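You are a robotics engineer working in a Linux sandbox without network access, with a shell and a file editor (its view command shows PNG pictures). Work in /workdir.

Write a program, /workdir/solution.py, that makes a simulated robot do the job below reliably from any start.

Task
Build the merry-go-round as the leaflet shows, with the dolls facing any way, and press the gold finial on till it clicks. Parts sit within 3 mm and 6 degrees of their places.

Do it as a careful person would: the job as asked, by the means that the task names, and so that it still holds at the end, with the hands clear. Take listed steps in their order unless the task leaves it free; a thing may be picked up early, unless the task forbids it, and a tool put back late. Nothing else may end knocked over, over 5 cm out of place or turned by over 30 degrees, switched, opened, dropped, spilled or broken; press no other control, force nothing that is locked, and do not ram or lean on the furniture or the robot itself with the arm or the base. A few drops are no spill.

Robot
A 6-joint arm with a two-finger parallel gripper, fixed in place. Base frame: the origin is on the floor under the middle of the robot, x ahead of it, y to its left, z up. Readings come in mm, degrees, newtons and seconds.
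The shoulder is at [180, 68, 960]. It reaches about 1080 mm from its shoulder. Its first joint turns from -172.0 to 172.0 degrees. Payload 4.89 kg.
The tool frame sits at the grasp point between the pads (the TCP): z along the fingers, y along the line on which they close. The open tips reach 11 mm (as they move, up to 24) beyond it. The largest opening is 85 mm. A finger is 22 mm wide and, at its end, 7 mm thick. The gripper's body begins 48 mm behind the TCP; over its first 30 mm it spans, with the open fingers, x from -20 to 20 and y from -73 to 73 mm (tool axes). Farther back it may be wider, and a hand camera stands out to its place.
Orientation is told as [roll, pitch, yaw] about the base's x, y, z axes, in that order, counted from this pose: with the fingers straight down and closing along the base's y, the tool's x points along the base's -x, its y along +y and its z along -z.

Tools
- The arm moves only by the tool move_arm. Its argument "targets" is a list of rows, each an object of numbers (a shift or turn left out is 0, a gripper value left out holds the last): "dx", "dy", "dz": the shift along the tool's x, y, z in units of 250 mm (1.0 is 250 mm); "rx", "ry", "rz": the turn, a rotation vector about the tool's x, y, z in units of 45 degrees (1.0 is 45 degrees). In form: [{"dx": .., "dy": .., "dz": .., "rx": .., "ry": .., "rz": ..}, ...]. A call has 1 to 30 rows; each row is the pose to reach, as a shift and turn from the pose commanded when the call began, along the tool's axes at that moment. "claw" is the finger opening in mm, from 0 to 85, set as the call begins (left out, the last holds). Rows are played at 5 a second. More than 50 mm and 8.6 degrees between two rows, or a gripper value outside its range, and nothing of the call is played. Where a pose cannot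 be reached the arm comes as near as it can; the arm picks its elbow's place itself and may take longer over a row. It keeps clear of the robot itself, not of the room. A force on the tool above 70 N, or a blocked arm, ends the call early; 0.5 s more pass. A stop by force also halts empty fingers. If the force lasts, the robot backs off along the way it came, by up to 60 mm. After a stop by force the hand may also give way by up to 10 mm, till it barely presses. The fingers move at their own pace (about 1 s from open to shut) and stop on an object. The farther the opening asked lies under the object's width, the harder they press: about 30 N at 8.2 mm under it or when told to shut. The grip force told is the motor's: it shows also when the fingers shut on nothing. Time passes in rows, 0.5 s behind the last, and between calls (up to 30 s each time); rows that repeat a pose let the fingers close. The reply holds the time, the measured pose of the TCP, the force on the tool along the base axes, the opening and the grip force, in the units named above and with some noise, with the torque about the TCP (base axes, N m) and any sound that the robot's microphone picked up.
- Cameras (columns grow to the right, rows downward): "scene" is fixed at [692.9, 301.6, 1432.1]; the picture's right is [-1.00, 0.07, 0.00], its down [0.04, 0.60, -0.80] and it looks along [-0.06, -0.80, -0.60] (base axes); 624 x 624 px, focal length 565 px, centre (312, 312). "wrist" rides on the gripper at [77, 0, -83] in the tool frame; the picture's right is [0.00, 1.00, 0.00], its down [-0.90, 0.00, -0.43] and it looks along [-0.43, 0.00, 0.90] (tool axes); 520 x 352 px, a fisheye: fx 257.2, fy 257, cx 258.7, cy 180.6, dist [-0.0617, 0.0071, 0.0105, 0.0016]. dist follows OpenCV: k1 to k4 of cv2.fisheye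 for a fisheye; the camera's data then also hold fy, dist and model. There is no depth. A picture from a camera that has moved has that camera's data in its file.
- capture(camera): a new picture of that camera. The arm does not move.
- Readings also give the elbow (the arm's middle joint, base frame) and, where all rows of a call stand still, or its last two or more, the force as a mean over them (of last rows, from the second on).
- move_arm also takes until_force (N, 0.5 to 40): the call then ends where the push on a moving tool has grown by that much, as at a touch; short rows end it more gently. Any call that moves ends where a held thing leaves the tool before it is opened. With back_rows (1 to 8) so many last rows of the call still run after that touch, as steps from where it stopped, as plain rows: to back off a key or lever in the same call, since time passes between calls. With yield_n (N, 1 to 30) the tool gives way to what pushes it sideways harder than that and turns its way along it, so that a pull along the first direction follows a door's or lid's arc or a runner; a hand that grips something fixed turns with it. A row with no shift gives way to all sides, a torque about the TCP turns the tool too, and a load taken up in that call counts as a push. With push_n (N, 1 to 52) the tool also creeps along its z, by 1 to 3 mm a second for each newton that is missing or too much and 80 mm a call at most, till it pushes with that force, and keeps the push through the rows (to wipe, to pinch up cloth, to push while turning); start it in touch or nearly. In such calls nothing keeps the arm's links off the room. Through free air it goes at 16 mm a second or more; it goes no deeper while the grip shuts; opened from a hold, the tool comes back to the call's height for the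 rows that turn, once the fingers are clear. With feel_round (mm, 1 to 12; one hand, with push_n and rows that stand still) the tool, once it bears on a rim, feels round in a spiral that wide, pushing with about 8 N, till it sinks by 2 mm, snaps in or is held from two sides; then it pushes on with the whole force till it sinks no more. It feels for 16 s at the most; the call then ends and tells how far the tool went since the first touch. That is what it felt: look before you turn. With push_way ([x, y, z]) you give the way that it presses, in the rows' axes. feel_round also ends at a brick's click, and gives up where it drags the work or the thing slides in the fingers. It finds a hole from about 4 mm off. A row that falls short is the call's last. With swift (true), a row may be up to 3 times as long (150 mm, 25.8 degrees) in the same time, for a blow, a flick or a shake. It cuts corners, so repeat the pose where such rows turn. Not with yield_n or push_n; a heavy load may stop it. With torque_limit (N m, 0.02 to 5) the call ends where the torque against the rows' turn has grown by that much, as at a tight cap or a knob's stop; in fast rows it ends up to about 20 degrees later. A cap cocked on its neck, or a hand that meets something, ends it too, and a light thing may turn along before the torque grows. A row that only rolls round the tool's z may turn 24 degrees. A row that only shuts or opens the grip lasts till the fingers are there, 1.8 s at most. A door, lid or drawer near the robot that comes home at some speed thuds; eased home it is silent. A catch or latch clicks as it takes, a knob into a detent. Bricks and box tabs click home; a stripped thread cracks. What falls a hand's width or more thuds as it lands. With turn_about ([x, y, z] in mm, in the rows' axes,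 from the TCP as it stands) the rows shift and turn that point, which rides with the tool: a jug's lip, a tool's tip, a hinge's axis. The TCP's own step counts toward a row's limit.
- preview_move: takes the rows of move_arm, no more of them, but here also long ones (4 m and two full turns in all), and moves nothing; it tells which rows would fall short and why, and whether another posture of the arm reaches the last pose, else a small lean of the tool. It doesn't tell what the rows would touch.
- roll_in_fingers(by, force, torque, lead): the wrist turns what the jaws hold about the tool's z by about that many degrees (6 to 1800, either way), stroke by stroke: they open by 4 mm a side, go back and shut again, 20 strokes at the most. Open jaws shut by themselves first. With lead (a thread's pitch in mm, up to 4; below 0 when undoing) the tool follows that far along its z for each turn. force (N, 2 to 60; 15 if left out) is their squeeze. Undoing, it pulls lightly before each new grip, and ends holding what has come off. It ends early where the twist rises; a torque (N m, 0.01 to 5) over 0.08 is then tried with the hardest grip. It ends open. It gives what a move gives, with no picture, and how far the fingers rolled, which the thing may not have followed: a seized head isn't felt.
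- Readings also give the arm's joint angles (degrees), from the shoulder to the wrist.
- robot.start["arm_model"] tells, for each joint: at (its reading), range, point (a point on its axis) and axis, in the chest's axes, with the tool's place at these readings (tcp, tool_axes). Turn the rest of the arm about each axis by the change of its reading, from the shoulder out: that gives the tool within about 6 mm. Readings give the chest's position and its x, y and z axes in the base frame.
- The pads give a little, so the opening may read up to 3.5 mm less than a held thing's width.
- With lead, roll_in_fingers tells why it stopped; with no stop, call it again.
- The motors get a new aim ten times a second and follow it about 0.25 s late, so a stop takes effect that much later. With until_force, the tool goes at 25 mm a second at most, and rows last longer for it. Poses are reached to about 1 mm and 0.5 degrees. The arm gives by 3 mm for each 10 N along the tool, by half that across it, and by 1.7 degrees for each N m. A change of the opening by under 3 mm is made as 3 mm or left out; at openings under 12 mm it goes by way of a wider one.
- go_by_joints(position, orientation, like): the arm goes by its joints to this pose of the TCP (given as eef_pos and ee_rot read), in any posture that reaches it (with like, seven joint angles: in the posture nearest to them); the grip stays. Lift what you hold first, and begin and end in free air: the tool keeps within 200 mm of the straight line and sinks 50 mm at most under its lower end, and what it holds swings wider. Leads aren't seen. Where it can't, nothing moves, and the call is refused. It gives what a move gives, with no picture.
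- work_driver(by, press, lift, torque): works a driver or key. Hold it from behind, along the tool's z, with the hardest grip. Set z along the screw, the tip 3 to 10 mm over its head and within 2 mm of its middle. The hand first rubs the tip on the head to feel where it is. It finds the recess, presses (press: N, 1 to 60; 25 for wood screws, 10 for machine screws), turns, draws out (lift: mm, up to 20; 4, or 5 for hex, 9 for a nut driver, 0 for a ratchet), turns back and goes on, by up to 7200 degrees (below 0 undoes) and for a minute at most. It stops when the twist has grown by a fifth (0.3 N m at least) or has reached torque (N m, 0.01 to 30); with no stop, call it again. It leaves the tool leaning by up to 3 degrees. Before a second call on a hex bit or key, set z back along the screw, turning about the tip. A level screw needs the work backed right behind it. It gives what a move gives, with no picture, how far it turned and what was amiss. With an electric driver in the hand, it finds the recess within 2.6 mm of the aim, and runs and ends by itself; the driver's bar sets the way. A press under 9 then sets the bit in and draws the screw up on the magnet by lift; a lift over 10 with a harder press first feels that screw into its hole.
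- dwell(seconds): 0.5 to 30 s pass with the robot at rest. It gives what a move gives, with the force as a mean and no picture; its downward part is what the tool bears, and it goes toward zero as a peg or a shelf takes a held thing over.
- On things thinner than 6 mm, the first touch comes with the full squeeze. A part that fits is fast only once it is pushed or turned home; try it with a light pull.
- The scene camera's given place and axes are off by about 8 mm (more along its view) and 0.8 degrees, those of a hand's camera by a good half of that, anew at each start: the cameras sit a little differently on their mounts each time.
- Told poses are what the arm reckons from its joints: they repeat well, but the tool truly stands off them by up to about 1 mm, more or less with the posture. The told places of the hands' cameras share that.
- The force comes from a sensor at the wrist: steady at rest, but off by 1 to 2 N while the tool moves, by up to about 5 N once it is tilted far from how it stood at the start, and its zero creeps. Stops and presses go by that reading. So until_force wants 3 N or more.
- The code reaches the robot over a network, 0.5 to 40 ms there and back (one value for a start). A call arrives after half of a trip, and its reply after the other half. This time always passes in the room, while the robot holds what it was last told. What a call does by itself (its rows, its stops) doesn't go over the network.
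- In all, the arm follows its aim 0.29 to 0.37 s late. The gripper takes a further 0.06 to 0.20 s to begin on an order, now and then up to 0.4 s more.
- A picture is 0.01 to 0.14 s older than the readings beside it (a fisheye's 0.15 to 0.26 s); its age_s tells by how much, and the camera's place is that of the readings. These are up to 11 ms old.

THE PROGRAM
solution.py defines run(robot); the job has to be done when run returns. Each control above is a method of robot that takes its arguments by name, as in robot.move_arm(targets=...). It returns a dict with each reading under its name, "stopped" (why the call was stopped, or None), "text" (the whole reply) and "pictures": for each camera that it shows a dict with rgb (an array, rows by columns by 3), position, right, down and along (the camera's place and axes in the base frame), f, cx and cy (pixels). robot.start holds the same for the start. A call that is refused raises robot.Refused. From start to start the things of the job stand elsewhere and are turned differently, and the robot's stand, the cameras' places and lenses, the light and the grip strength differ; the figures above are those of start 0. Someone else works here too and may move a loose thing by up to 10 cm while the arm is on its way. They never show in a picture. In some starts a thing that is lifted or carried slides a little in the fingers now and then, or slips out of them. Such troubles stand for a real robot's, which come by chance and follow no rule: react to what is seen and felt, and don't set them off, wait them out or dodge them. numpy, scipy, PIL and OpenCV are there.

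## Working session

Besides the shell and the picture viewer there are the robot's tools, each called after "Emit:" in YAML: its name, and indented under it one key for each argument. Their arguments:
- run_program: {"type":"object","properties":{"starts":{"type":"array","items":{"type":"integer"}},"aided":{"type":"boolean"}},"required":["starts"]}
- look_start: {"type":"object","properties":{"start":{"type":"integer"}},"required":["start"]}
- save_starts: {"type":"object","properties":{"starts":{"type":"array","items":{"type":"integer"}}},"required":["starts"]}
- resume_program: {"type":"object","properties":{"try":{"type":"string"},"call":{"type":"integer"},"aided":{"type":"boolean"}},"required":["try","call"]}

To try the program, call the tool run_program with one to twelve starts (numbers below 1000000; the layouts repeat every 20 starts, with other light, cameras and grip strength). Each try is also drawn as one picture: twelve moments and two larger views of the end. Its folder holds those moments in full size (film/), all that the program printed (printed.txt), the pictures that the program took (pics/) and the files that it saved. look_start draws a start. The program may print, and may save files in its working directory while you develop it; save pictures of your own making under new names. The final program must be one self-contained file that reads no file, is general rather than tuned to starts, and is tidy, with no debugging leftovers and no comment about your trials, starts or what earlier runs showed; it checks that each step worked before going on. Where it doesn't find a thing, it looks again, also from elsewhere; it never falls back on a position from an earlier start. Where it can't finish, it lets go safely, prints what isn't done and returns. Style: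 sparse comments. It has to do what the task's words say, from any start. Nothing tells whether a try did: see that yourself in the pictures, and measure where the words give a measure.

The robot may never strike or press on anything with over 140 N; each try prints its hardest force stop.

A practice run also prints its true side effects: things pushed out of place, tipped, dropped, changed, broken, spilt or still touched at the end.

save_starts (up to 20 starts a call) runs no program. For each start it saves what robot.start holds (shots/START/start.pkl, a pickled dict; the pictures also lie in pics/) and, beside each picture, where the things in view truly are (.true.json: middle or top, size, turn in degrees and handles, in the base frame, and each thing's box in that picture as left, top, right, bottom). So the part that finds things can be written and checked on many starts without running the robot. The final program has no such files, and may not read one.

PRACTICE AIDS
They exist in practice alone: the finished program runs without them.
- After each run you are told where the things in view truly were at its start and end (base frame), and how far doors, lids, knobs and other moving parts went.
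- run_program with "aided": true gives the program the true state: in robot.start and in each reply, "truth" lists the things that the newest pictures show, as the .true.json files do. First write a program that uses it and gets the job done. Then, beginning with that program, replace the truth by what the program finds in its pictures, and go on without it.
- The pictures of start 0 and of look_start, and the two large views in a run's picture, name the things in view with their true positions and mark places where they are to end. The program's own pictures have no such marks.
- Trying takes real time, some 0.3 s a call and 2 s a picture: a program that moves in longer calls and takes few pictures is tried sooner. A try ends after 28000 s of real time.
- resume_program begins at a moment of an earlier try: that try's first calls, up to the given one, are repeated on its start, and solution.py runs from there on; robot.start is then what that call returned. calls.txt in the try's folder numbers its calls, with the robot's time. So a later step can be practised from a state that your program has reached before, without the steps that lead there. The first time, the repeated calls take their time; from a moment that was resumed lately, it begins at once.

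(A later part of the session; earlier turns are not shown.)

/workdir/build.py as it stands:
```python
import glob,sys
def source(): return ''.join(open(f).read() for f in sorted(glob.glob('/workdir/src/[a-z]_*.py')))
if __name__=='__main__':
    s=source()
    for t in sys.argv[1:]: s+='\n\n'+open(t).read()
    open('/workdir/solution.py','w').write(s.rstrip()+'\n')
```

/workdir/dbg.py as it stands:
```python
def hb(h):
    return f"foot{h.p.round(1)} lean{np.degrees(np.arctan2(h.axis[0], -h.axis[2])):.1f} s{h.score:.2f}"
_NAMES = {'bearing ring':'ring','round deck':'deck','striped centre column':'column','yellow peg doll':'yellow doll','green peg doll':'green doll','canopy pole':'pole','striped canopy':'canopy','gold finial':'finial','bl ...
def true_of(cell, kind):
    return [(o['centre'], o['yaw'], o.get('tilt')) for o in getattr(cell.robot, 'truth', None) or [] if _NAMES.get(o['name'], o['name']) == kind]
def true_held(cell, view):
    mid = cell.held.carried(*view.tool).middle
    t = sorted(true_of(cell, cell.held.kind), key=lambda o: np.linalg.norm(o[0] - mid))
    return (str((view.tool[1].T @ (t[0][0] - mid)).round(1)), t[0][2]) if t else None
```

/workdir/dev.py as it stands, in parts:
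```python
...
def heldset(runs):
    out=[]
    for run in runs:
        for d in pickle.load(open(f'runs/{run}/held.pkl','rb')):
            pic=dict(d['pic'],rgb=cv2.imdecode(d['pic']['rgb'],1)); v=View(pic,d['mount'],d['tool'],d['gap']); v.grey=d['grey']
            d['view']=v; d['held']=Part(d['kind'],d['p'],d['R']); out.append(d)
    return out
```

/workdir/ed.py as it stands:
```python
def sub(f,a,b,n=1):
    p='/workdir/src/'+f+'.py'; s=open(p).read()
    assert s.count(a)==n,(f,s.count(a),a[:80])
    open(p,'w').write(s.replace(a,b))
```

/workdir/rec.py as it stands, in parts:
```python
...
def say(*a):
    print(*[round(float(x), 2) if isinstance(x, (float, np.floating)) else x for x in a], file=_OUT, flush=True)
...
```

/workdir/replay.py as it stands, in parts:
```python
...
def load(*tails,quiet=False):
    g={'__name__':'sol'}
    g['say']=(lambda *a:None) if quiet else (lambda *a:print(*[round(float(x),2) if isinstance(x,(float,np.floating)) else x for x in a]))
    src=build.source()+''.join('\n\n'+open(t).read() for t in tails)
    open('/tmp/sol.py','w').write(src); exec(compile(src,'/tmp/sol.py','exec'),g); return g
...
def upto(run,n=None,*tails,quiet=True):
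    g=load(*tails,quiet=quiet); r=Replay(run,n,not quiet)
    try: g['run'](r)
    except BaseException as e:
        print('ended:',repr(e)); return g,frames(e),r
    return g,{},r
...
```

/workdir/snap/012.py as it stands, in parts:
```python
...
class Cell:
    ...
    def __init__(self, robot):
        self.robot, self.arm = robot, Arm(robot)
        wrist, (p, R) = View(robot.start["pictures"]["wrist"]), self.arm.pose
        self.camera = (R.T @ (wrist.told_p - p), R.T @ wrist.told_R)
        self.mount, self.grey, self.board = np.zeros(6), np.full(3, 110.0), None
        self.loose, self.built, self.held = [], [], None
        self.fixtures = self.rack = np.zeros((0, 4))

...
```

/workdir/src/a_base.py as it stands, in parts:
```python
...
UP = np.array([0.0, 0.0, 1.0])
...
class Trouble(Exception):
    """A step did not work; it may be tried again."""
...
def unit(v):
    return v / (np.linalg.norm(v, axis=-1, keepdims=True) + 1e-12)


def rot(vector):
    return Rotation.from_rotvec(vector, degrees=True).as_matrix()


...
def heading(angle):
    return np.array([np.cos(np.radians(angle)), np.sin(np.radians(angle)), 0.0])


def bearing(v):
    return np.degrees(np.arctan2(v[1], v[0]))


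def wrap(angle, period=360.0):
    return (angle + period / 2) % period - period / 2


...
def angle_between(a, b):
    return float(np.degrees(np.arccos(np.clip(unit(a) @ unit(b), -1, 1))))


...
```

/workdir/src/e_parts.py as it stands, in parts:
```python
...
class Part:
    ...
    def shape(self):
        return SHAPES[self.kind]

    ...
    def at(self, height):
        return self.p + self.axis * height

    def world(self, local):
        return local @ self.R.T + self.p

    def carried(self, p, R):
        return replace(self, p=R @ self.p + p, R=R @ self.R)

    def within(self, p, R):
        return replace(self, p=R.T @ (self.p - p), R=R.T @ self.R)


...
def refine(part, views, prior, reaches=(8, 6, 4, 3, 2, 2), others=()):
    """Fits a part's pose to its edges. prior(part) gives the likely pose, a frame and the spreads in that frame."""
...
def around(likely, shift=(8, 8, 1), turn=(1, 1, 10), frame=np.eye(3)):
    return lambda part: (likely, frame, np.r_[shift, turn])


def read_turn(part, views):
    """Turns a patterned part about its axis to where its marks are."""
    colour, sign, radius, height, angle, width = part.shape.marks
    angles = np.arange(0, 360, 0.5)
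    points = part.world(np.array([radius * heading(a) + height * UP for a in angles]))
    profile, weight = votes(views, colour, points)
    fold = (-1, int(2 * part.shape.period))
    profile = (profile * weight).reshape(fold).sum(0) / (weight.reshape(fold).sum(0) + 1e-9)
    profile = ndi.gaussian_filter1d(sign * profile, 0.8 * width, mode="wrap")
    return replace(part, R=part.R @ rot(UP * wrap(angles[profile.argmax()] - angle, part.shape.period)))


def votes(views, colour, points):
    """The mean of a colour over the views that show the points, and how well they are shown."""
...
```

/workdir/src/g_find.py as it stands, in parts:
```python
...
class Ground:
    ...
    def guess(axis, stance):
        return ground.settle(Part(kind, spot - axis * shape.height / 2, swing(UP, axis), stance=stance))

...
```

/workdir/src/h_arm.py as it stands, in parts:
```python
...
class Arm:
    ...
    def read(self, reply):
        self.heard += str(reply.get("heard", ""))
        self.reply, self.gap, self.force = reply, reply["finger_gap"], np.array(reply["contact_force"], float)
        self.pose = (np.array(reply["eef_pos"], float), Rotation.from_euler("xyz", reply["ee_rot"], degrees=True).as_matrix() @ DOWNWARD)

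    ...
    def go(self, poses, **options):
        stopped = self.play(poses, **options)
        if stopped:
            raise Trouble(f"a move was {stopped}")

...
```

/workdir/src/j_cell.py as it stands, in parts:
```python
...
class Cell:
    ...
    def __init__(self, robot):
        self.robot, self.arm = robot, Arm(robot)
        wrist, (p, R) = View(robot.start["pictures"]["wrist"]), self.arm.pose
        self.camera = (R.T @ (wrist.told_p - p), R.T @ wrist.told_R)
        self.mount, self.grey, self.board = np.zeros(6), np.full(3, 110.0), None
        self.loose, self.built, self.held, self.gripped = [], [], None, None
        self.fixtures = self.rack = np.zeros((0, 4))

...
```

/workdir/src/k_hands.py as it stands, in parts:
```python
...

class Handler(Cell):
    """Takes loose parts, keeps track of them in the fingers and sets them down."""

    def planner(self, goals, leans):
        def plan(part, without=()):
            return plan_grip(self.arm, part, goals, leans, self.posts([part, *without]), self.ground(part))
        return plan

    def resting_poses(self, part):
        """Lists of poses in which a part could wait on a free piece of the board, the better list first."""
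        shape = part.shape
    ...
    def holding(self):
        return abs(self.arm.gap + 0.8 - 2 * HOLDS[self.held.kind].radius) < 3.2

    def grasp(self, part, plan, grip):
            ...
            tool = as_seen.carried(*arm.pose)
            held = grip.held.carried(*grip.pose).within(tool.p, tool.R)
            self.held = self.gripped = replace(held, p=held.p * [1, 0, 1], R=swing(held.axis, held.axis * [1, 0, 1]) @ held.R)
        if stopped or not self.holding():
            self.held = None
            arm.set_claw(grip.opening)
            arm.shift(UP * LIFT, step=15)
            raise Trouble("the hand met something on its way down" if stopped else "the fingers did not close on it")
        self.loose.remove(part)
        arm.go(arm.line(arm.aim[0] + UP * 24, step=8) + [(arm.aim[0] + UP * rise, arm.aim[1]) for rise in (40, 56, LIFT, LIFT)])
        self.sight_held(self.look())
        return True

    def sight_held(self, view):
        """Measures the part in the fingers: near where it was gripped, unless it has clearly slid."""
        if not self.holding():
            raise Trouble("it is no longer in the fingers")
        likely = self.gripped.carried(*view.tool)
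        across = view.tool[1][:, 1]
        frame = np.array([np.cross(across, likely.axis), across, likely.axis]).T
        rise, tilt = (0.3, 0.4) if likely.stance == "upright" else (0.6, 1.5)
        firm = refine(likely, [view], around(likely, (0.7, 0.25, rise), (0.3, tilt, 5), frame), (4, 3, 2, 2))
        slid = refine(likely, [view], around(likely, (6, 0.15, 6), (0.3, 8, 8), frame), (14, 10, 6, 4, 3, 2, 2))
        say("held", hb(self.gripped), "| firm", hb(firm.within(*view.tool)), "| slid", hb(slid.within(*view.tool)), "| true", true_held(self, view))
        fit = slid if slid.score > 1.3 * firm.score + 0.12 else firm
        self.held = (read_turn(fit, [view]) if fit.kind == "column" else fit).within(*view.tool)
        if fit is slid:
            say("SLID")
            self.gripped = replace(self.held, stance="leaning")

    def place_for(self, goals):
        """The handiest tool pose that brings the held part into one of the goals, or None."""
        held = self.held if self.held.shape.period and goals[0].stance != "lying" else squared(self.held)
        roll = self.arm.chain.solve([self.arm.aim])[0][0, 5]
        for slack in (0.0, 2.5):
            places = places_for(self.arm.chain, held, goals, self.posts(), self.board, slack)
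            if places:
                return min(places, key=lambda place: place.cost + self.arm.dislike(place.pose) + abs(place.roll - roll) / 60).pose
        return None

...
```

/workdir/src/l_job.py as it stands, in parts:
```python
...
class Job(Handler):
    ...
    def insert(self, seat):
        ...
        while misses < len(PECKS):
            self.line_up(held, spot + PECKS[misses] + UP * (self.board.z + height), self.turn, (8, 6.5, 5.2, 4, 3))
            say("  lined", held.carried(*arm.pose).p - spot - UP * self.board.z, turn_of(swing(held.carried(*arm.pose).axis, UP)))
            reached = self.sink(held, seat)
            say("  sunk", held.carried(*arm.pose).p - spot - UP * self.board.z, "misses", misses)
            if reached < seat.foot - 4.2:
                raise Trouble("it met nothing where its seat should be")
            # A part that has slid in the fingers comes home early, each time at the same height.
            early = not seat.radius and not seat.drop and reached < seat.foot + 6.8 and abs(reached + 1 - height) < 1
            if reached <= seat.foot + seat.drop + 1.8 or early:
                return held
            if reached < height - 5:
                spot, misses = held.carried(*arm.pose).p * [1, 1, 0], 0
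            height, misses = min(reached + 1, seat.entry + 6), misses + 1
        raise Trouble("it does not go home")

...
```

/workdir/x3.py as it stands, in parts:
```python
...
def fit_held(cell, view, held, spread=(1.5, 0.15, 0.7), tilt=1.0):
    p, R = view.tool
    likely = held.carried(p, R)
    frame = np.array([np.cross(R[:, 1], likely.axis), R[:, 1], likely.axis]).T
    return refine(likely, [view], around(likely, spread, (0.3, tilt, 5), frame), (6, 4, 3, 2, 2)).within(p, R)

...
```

```bash
cd /workdir; cat > /tmp/t.py <<'E'
import pickle,collections,numpy as np,itertools
np.set_printoptions(precision=2,suppress=True,linewidth=200)
O=pickle.load(open('/tmp/s1.pkl','rb'))+pickle.load(open('/tmp/s2.pkl','rb'))
def decide(S,i0,j0,lam,pd,pa,tl):
    best=None
    for di,dj in itertools.product((0,1,2,3),(-2,-1,0,1,2)):
        i,j=i0+di,j0+dj
        if not(0<=i<6 and 0<=j<9): continue
        s=S[i,j]; m=s[0]-lam*((s[1]/0.8)**2+(s[3]/0.8)**2+(s[4]/tl)**2)-pd*(di>0)-pa*(dj!=0)
        if best is None or m>best[0]: best=(m,i,j)
    return best[1:]
def test(lam,pd,pa,tl,verbose=False):
    R=collections.defaultdict(lambda:collections.defaultdict(list))
    for run,n,kind,lean,first,S,p in O:
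        if run.endswith('37') and n in (84,87,88,408) : 
            if verbose: print(n,kind,decide(S,2,4,lam,pd,pa,tl))
            continue
        k=(kind.split()[-1],int(round(lean/15)*15))
        ax=np.array([np.sin(np.radians(lean)),0,-np.cos(np.radians(lean))]); lat=np.cross([0,1,0],ax)
        for name,(i0,j0) in dict(null=(2,4),d5=(0,4),a9=(2,2),b9=(2,6),d5a=(0,2),d5b=(0,6)).items():
            i,j=decide(S,i0,j0,lam,pd,pa,tl); d=S[i,j,5:8]-S[2,4,5:8]
            bad=abs(d@lat)>1.3 or abs(d@ax)>3.2 or abs(S[i,j,8]-S[2,4,8])>3.5
            R[k][name].append(bad)
            if verbose and name=='null' and bad: print('FP',run,n,k,i,j,S[2,4,:5],S[i,j,:5])
    if verbose:
        for k in sorted(R): print(k,len(R[k]['null']),{n:round(float(np.mean(v)),2) for n,v in R[k].items()})
    return {n:round(float(np.mean(sum((R[k][n] for k in R),[]))),3) for n in R[k]}
for lam in (0.01,0.02,0.04):
  for pd,pa in ((0.1,0.15),(0.15,0.15),(0.15,0.22),(0.2,0.25)):
    for tl in (1.5,3): print(lam,pd,pa,tl,test(lam,pd,pa,tl))
test(0.02,0.15,0.2,2,True)
E
./py /tmp/t.py
```

```text
0.01 0.1 0.15 1.5 {'null': 0.027, 'd5': 0.339, 'a9': 0.237, 'b9': 0.16, 'd5a': 0.525, 'd5b': 0.514}
0.01 0.1 0.15 3 {'null': 0.027, 'd5': 0.339, 'a9': 0.241, 'b9': 0.16, 'd5a': 0.525, 'd5b': 0.514}
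0.01 0.15 0.15 1.5 {'null': 0.019, 'd5': 0.412, 'a9': 0.226, 'b9': 0.148, 'd5a': 0.588, 'd5b': 0.638}
0.01 0.15 0.15 3 {'null': 0.019, 'd5': 0.412, 'a9': 0.226, 'b9': 0.148, 'd5a': 0.591, 'd5b': 0.638}
0.01 0.15 0.22 1.5 {'null': 0.008, 'd5': 0.405, 'a9': 0.401, 'b9': 0.296, 'd5a': 0.708, 'd5b': 0.759}
0.01 0.15 0.22 3 {'null': 0.008, 'd5': 0.405, 'a9': 0.401, 'b9': 0.296, 'd5a': 0.708, 'd5b': 0.759}
0.01 0.2 0.25 1.5 {'null': 0.008, 'd5': 0.502, 'a9': 0.455, 'b9': 0.346, 'd5a': 0.821, 'd5b': 0.868}
0.01 0.2 0.25 3 {'null': 0.008, 'd5': 0.506, 'a9': 0.459, 'b9': 0.346, 'd5a': 0.821, 'd5b': 0.868}
0.02 0.1 0.15 1.5 {'null': 0.008, 'd5': 0.214, 'a9': 0.191, 'b9': 0.109, 'd5a': 0.482, 'd5b': 0.428}
0.02 0.1 0.15 3 {'null': 0.012, 'd5': 0.214, 'a9': 0.191, 'b9': 0.113, 'd5a': 0.482, 'd5b': 0.428}
0.02 0.15 0.15 1.5 {'null': 0.008, 'd5': 0.272, 'a9': 0.175, 'b9': 0.097, 'd5a': 0.514, 'd5b': 0.56}
0.02 0.15 0.15 3 {'null': 0.008, 'd5': 0.268, 'a9': 0.175, 'b9': 0.097, 'd5a': 0.514, 'd5b': 0.556}
0.02 0.15 0.22 1.5 {'null': 0.008, 'd5': 0.268, 'a9': 0.335, 'b9': 0.265, 'd5a': 0.626, 'd5b': 0.708}
0.02 0.15 0.22 3 {'null': 0.008, 'd5': 0.265, 'a9': 0.335, 'b9': 0.265, 'd5a': 0.626, 'd5b': 0.704}
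0.02 0.2 0.25 1.5 {'null': 0.008, 'd5': 0.319, 'a9': 0.339, 'b9': 0.315, 'd5a': 0.786, 'd5b': 0.84}
0.02 0.2 0.25 3 {'null': 0.008, 'd5': 0.323, 'a9': 0.339, 'b9': 0.315, 'd5a': 0.786, 'd5b': 0.844}
0.04 0.1 0.15 1.5 {'null': 0.008, 'd5': 0.175, 'a9': 0.183, 'b9': 0.109, 'd5a': 0.455, 'd5b': 0.393}
0.04 0.1 0.15 3 {'null': 0.008, 'd5': 0.175, 'a9': 0.183, 'b9': 0.109, 'd5a': 0.455, 'd5b': 0.393}
0.04 0.15 0.15 1.5 {'null': 0.008, 'd5': 0.218, 'a9': 0.152, 'b9': 0.093, 'd5a': 0.502, 'd5b': 0.498}
0.04 0.15 0.15 3 {'null': 0.008, 'd5': 0.218, 'a9': 0.152, 'b9': 0.093, 'd5a': 0.502, 'd5b': 0.498}
0.04 0.15 0.22 1.5 {'null': 0.008, 'd5': 0.21, 'a9': 0.253, 'b9': 0.233, 'd5a': 0.588, 'd5b': 0.642}
0.04 0.15 0.22 3 {'null': 0.008, 'd5': 0.21, 'a9': 0.253, 'b9': 0.233, 'd5a': 0.588, 'd5b': 0.646}
0.04 0.2 0.25 1.5 {'null': 0.008, 'd5': 0.241, 'a9': 0.261, 'b9': 0.268, 'd5a': 0.704, 'd5b': 0.813}
0.04 0.2 0.25 3 {'null': 0.008, 'd5': 0.241, 'a9': 0.261, 'b9': 0.268, 'd5a': 0.704, 'd5b': 0.813}
FP 014_start29 457 ('pole', 60) 4 4 [ 0.3  -0.92  0.29  0.15 -0.69] [ 0.6   0.58  0.23 -0.06  0.12]
84 column (5, 6)
FP 014_start37 86 ('column', 60) 2 6 [ 0.14 -1.11  0.04  0.04  0.15] [ 0.64  2.26 -0.26  0.09 -0.36]
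408 canopy (4, 4)
('canopy', 0) 13 {'null': 0.0, 'd5': 0.0, 'a9': 0.0, 'b9': 0.0, 'd5a': 0.0, 'd5b': 0.0}
('collar', -15) 2 {'null': 0.0, 'd5': 0.0, 'a9': 0.5, 'b9': 0.5, 'd5a': 1.0, 'd5b': 0.5}
('collar', 0) 10 {'null': 0.0, 'd5': 0.5, 'a9': 0.8, 'b9': 0.2, 'd5a': 1.0, 'd5b': 1.0}
('column', -45) 2 {'null': 0.0, 'd5': 0.0, 'a9': 1.0, 'b9': 1.0, 'd5a': 1.0, 'd5b': 1.0}
('column', 45) 4 {'null': 0.0, 'd5': 0.0, 'a9': 0.0, 'b9': 0.5, 'd5a': 0.0, 'd5b': 0.5}
('column', 60) 8 {'null': 0.12, 'd5': 0.12, 'a9': 0.12, 'b9': 0.12, 'd5a': 0.12, 'd5b': 0.12}
('deck', 45) 14 {'null': 0.0, 'd5': 0.0, 'a9': 0.0, 'b9': 0.0, 'd5a': 0.0, 'd5b': 0.0}
('doll', 0) 49 {'null': 0.0, 'd5': 0.0, 'a9': 0.0, 'b9': 0.04, 'd5a': 0.16, 'd5b': 0.49}
('doll', 15) 6 {'null': 0.0, 'd5': 0.5, 'a9': 0.0, 'b9': 0.0, 'd5a': 1.0, 'd5b': 0.5}
('doll', 60) 2 {'null': 0.0, 'd5': 0.5, 'a9': 1.0, 'b9': 1.0, 'd5a': 1.0, 'd5b': 1.0}
('doll', 90) 1 {'null': 0.0, 'd5': 0.0, 'a9': 0.0, 'b9': 1.0, 'd5a': 1.0, 'd5b': 1.0}
('finial', 75) 13 {'null': 0.0, 'd5': 0.08, 'a9': 0.46, 'b9': 0.77, 'd5a': 0.54, 'd5b': 1.0}
('finial', 105) 1 {'null': 0.0, 'd5': 0.0, 'a9': 1.0, 'b9': 1.0, 'd5a': 1.0, 'd5b': 1.0}
('pole', -30) 1 {'null': 0.0, 'd5': 1.0, 'a9': 1.0, 'b9': 0.0, 'd5a': 1.0, 'd5b': 1.0}
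('pole', -15) 18 {'null': 0.0, 'd5': 0.78, 'a9': 0.83, 'b9': 0.5, 'd5a': 1.0, 'd5b': 1.0}
('pole', 15) 36 {'null': 0.0, 'd5': 0.75, 'a9': 0.36, 'b9': 0.31, 'd5a': 1.0, 'd5b': 0.75}
('pole', 60) 6 {'null': 0.17, 'd5': 0.33, 'a9': 1.0, 'b9': 1.0, 'd5a': 1.0, 'd5b': 1.0}
('ring', -45) 6 {'null': 0.0, 'd5': 0.0, 'a9': 0.0, 'b9': 0.0, 'd5a': 0.17, 'd5b': 0.67}
('ring', 60) 8 {'null': 0.0, 'd5': 0.38, 'a9': 0.38, 'b9': 0.75, 'd5a': 1.0, 'd5b': 0.75}
('tub', -15) 2 {'null': 0.0, 'd5': 0.0, 'a9': 0.0, 'b9': 0.0, 'd5a': 0.0, 'd5b': 0.0}
('tub', 0) 51 {'null': 0.0, 'd5': 0.2, 'a9': 0.02, 'b9': 0.0, 'd5a': 0.76, 'd5b': 0.88}
('tub', 15) 2 {'null': 0.0, 'd5': 0.0, 'a9': 0.0, 'b9': 1.0, 'd5a': 0.5, 'd5b': 1.0}
('tub', 60) 2 {'null': 0.0, 'd5': 0.5, 'a9': 0.0, 'b9': 0.5, 'd5a': 1.0, 'd5b': 1.0}
```

```bash
cd /workdir; cat > /tmp/t2.py <<'E'
exec(open('/tmp/t.py').read().split('def decide')[0])
def decide(S,i0,j0,lam,pen,tl):
    best=None
    for di,dj in itertools.product((0,1,2,3),(-2,-1,0,1,2)):
        i,j=i0+di,j0+dj
        if not(0<=i<6 and 0<=j<9): continue
        s=S[i,j]; m=s[0]-lam*((s[1]/0.8)**2+(s[3]/0.8)**2+(s[4]/tl)**2)-pen*(di>0 or dj!=0)-0.02*(di>0 and dj!=0)
        if best is None or m>best[0]: best=(m,i,j)
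    return best[1:]
def test(lam,pen,tl,verbose=False):
    R=collections.defaultdict(lambda:collections.defaultdict(list))
    for run,n,kind,lean,first,S,p in O:
        if run.endswith('37') and n in (84,86,408): continue
        k=(kind.split()[-1],int(round(lean/15)*15))
        for name,(i0,j0) in dict(null=(2,4),d5=(0,4),a9=(2,2),b9=(2,6),d5a=(0,2),d5b=(0,6)).items():
            i,j=decide(S,i0,j0,lam,pen,tl); det=(i,j)!=(i0,j0)
            R[k][name].append(det)
            if verbose and name=='null' and det: print('FP',run,n,k,i,j,S[2,4,:5],S[i,j,:5])
    if verbose:
        for k in sorted(R): print(k,len(R[k]['null']),{n:round(float(np.mean(v)),2) for n,v in R[k].items()})
    return {n:round(float(np.mean(sum((R[k][n] for k in R),[]))),3) for n in R[k]}
for lam in (0.02,0.04):
  for pen in (0.15,0.2,0.25,0.3): print(lam,pen,test(lam,pen,2))
test(0.03,0.2,2,True)
E
./py /tmp/t2.py
```

```text
0.02 0.15 {'null': 0.02, 'd5': 0.797, 'a9': 0.867, 'b9': 0.93, 'd5a': 0.945, 'd5b': 0.926}
0.02 0.2 {'null': 0.004, 'd5': 0.738, 'a9': 0.805, 'b9': 0.824, 'd5a': 0.871, 'd5b': 0.852}
0.02 0.25 {'null': 0.004, 'd5': 0.668, 'a9': 0.695, 'b9': 0.734, 'd5a': 0.762, 'd5b': 0.723}
0.02 0.3 {'null': 0.004, 'd5': 0.562, 'a9': 0.57, 'b9': 0.625, 'd5a': 0.699, 'd5b': 0.566}
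0.04 0.15 {'null': 0.02, 'd5': 0.871, 'a9': 0.91, 'b9': 0.941, 'd5a': 0.957, 'd5b': 0.918}
0.04 0.2 {'null': 0.004, 'd5': 0.828, 'a9': 0.848, 'b9': 0.859, 'd5a': 0.879, 'd5b': 0.863}
0.04 0.25 {'null': 0.004, 'd5': 0.77, 'a9': 0.77, 'b9': 0.777, 'd5a': 0.793, 'd5b': 0.758}
0.04 0.3 {'null': 0.004, 'd5': 0.723, 'a9': 0.727, 'b9': 0.711, 'd5a': 0.73, 'd5b': 0.617}
FP 014_start29 457 ('pole', 60) 4 3 [ 0.3  -0.92  0.29  0.15 -0.69] [ 0.7   0.86  0.33 -0.18  0.84]
('canopy', 0) 13 {'null': 0.0, 'd5': 0.92, 'a9': 1.0, 'b9': 1.0, 'd5a': 1.0, 'd5b': 1.0}
('collar', -15) 2 {'null': 0.0, 'd5': 1.0, 'a9': 1.0, 'b9': 0.5, 'd5a': 1.0, 'd5b': 1.0}
('collar', 0) 10 {'null': 0.0, 'd5': 0.9, 'a9': 0.2, 'b9': 1.0, 'd5a': 1.0, 'd5b': 0.0}
('column', -45) 2 {'null': 0.0, 'd5': 1.0, 'a9': 0.0, 'b9': 0.0, 'd5a': 1.0, 'd5b': 1.0}
('column', 45) 4 {'null': 0.0, 'd5': 0.75, 'a9': 1.0, 'b9': 1.0, 'd5a': 1.0, 'd5b': 1.0}
('column', 60) 7 {'null': 0.0, 'd5': 1.0, 'a9': 1.0, 'b9': 1.0, 'd5a': 1.0, 'd5b': 1.0}
('deck', 45) 14 {'null': 0.0, 'd5': 1.0, 'a9': 1.0, 'b9': 1.0, 'd5a': 1.0, 'd5b': 1.0}
('doll', 0) 49 {'null': 0.0, 'd5': 1.0, 'a9': 1.0, 'b9': 0.98, 'd5a': 1.0, 'd5b': 1.0}
('doll', 15) 6 {'null': 0.0, 'd5': 0.5, 'a9': 1.0, 'b9': 1.0, 'd5a': 1.0, 'd5b': 1.0}
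('doll', 60) 2 {'null': 0.0, 'd5': 1.0, 'a9': 0.0, 'b9': 0.0, 'd5a': 1.0, 'd5b': 0.5}
('doll', 90) 1 {'null': 0.0, 'd5': 1.0, 'a9': 1.0, 'b9': 0.0, 'd5a': 1.0, 'd5b': 1.0}
('finial', 75) 13 {'null': 0.0, 'd5': 1.0, 'a9': 0.69, 'b9': 0.38, 'd5a': 0.92, 'd5b': 1.0}
('finial', 105) 1 {'null': 0.0, 'd5': 0.0, 'a9': 0.0, 'b9': 0.0, 'd5a': 1.0, 'd5b': 1.0}
('pole', -30) 1 {'null': 0.0, 'd5': 0.0, 'a9': 0.0, 'b9': 1.0, 'd5a': 0.0, 'd5b': 0.0}
('pole', -15) 18 {'null': 0.0, 'd5': 0.22, 'a9': 0.22, 'b9': 0.44, 'd5a': 0.5, 'd5b': 0.33}
('pole', 15) 36 {'null': 0.0, 'd5': 0.14, 'a9': 0.83, 'b9': 0.83, 'd5a': 0.67, 'd5b': 0.92}
('pole', 60) 6 {'null': 0.17, 'd5': 0.83, 'a9': 0.33, 'b9': 0.33, 'd5a': 0.83, 'd5b': 0.83}
('ring', -45) 6 {'null': 0.0, 'd5': 1.0, 'a9': 1.0, 'b9': 1.0, 'd5a': 1.0, 'd5b': 0.67}
('ring', 60) 8 {'null': 0.0, 'd5': 0.62, 'a9': 0.88, 'b9': 0.75, 'd5a': 0.38, 'd5b': 1.0}
('tub', -15) 2 {'null': 0.0, 'd5': 1.0, 'a9': 1.0, 'b9': 1.0, 'd5a': 1.0, 'd5b': 1.0}
('tub', 0) 51 {'null': 0.0, 'd5': 0.98, 'a9': 0.98, 'b9': 1.0, 'd5a': 1.0, 'd5b': 0.9}
('tub', 15) 2 {'null': 0.0, 'd5': 1.0, 'a9': 1.0, 'b9': 0.5, 'd5a': 1.0, 'd5b': 0.5}
('tub', 60) 2 {'null': 0.0, 'd5': 0.5, 'a9': 1.0, 'b9': 1.0, 'd5a': 0.5, 'd5b': 1.0}
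```

```bash
cd /workdir; cat > /tmp/e.py <<'E'
from ed import sub
s=open('src/k_hands.py').read()
a=s.index('    def sight_held'); b=s.index('    def place_for')
s=s[:a]+'''    def sight_held(self, view):
        """Measures the part in the fingers; a small one that has slid is to be gripped anew."""
        if not self.holding():
            raise Trouble("it is no longer in the fingers")
        down = unit(-view.tool[1][2] * [1, 0, 1])
        self.downs += [down] * all(angle_between(down, earlier) > 20 for earlier in self.downs)
        fits = [fit_held(self.gripped, view)]
        if fits[0][0] < 0.65:
            fits += [fit_held(guess, view, 0.18) for down in self.downs for guess in slides_of(self.gripped, down)]
        merit, self.held = max(fits, key=lambda fit: fit[0])
        say("held", hb(self.gripped), "| firm", hb(fits[0][1]), round(fits[0][0], 2), "| best", hb(self.held), round(merit, 2), "| true", true_held(self, view))
        if self.held.kind == "column" and self.held.stance == "lying":
            self.held = read_turn(self.held.carried(*view.tool), [view]).within(*view.tool)
        if merit > fits[0][0]:
            say("SLID")
            self.gripped = self.held
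            self.slides[self.held.kind] += 1
            if self.held.shape.radius < 30 and self.slides[self.held.kind] < 3:
                raise Trouble("it has slid in the fingers")

'''+s[b:]
s=s.replace('''class Handler(Cell):
    """Takes loose parts, keeps track of them in the fingers and sets them down."""
''','''def fit_held(guess, view, doubt=0.0):
    """How well a view agrees with a guess at the held part's pose, and that pose as measured."""
    likely, across = guess.carried(*view.tool), view.tool[1][:, 1]
    frame = np.array([np.cross(across, likely.axis), across, likely.axis]).T
    rise, tilt = (0.3, 0.4) if likely.stance == "upright" and not doubt else (0.6, 1.5)
    fit = refine(likely, [view], around(likely, (0.7, 0.25, rise), (0.3, tilt, 5), frame), (5, 3, 2, 2))
    off = frame.T @ (fit.middle - likely.middle)
    return fit.score - doubt - 0.06 * (off[0] ** 2 + off[2] ** 2) - 0.01 * angle_between(fit.axis, likely.axis) ** 2, fit.within(*view.tool)


def slides_of(held, down):
    """Poses into which a part may have sagged and swung between the pads."""
    pads = UP * 8
    return [replace(held, p=pads + R @ (held.p - pads) + way * down, R=R @ held.R)
            for way in (0, 2.5, 5, 7.5) for R in (rot([0, angle, 0]) for angle in np.arange(-13.5, 14, 4.5))]


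class Handler(Cell):
    """Takes loose parts, keeps track of them in the fingers and sets them down."""

    def __init__(self, robot):
        super().__init__(robot)
        self.gripped, self.downs, self.slides = None, [], Counter()
''')
s=s.replace('''        self.loose.remove(part)
        arm.go(''','''        self.loose.remove(part)
        self.downs = []
        arm.go(''')
open('src/k_hands.py','w').write(s)
sub('j_cell','self.loose, self.built, self.held, self.gripped = [], [], None, None','self.loose, self.built, self.held = [], [], None')
sub('l_job','early = not seat.radius and not seat.drop and reached < seat.foot + 6.8 and abs(reached + 1 - height) < 1','early = reached < min(seat.foot + 6.8, seat.entry - 6.5) and abs(reached + 1 - height) < 1')
sub('e_parts','''    points = part.world(np.array([radius * heading(a) + height * UP for a in angles]))
    profile, weight = votes(views, colour, points)
''','''    outward, toward = np.array([heading(a) for a in angles]), unit(views[0].p - part.at(height)) @ part.R
    sideways = part.kind == "column" and len(views) == 1 and toward[2] < 0.4
    if sideways:
        radius, height = part.shape.radius, 0.8 * height
    profile, weight = votes(views, colour, part.world(radius * outward + height * UP))
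    weight = weight * (outward @ toward > 0.6) if sideways else weight
''')
E
./py /tmp/e.py; cat > /tmp/t.py <<'E'
from dev import *
D=heldset([f'014_start{s}' for s in (22,23,29,32,34,36,37)])
for d in D:
    if d['kind']=='column':
        v=d['view']; m,f=fit_held(d['held'],v); f=f.carried(*v.tool); g=read_turn(f,[v])
        t=[o for o in d['truth'] if 'column' in o['name']][0]
        print(d['run'],d['n'],round(m,2),'turn by',round(wrap(np.degrees(np.arctan2(*(f.R.T@g.R[:,0])[1::-1])),60),1),'yaw',round(wrap(bearing(g.R[:,0])-t['yaw'],60),1),t['tilt'])
E
./py /tmp/t.py
```

```text
014_start22 99 0.84 turn by -0.5 yaw -0.5 0
014_start22 102 0.63 turn by 0.0 yaw 0.3 0
014_start23 82 0.72 turn by -1.0 yaw 0.8 0
014_start23 85 0.68 turn by 15.0 yaw 1.9 0
014_start29 99 0.81 turn by -0.0 yaw -0.1 0
014_start29 102 0.65 turn by -0.5 yaw -0.5 0
014_start32 105 0.69 turn by 14.0 yaw -4.5 90
014_start32 108 0.78 turn by 0.5 yaw 29.4 179
014_start34 103 0.73 turn by 13.5 yaw -4.0 90
014_start34 106 0.8 turn by 0.5 yaw -29.9 179
014_start36 84 0.8 turn by 14.0 yaw -2.3 90
014_start36 87 0.83 turn by 0.5 yaw 29.3 180
014_start37 81 0.61 turn by 0.0 yaw 0.4 0
014_start37 84 0.01 turn by -29.0 yaw -28.5 9
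014_start37 86 0.71 turn by 0.0 yaw -0.3 1
```

```bash
cd /workdir; python3 build.py dbg.py rec.py; cp solution.py snap/015.py; cat > /tmp/t.py <<'E'
from replay import *
g,fr,r=upto('014_start26',None,'dbg.py',quiet=False)
g,fr,r=upto('014_start37',90,'dbg.py',quiet=False)
E
./py /tmp/t.py 2>&1 | cut -c1-220 | grep -v stock | tail -22
```

```text
  sunk [ -0.23  -0.63 166.46] misses 0
  lined [ -0.07  -0.05 174.  ] [-0.29  0.17  0.  ]
  sunk [-0.3  -0.09 18.96] misses 1
toy plinth [ 636.05 -545.3   748.11] turn 0.0 s 0.83 moved 0.44 | true [([792.0, -406.0, 764.0], -79.0, 0)]
sits ring 0.0 s 0.83 off [-0.81 -0.07  2.84] tilt 0.16 turn 
===== Seat(kind='deck', foot=26, entry=178.0, drop=0.0, radius=0.0, angle=0.0) 48
pick deck upright [ 791.04 -406.76  747.77] s 0.87 cost 9.6 foot[-24.8   0.   34.1] lean50.0 s0.87
held foot[-24.9  -0.   33.9] lean49.6 s0.87 | firm foot[-25.   -0.2  34.2] lean49.9 s0.88 0.87 | best foot[-25.   -0.2  34.2] lean49.9 s0.88 0.87 | true ('[ 0.9 -0.6  0.3]', 0)
held foot[-24.9  -0.   33.9] lean49.6 s0.87 | firm foot[-25.1  -0.1  34. ] lean49.9 s0.78 0.78 | best foot[-25.1  -0.1  34. ] lean49.9 s0.78 0.78 | true ('[ 0.6 -1.2  0.9]', 0)
  lined [ -0.38   0.11 181.4 ] [-0.02  0.13  0.  ]
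  sunk [-0.38  0.01 25.9 ] misses 0
toy deck [ 635.63 -544.76  774.1 ] turn -135.6 s 0.89 moved 0.68 | true [([636.0, -544.0, 790.0], -45.0, 0)]
sits deck 0.0 s 0.89 off [-0.14  0.    0.17] tilt 0.29 turn -0.02
===== Seat(kind='column', foot=58, entry=178.0, drop=0.0, radius=0.0, angle=0.0) 73
pick column upright [ 199.28 -715.22  748.09] s 0.84 cost 14.57 foot[-27.6   0.   19.5] lean58.0 s0.84
held foot[-27.4  -0.   20.5] lean57.8 s0.84 | firm foot[-27.7  -0.2  20.2] lean57.9 s0.62 0.61 | best foot[-27.7  -0.2  20.2] lean57.9 s0.62 0.61 | true ('[ 1.5 -0.9  0.4]', 0)
held foot[-27.4  -0.   20.5] lean57.8 s0.84 | firm foot[-26.8   0.   21.4] lean57.7 s0.11 0.06 | best foot[-27.7  -0.2  28.7] lean45.0 s0.73 0.53 | true ('[ 1.7 -0.9 -1.8]', 9)
SLID
column: it has slid in the fingers
TROUBLE column it has slid in the fingers
  (call 85 differs by 0.19 )
ended: End('diverged at 86: move_arm vs capture')
```

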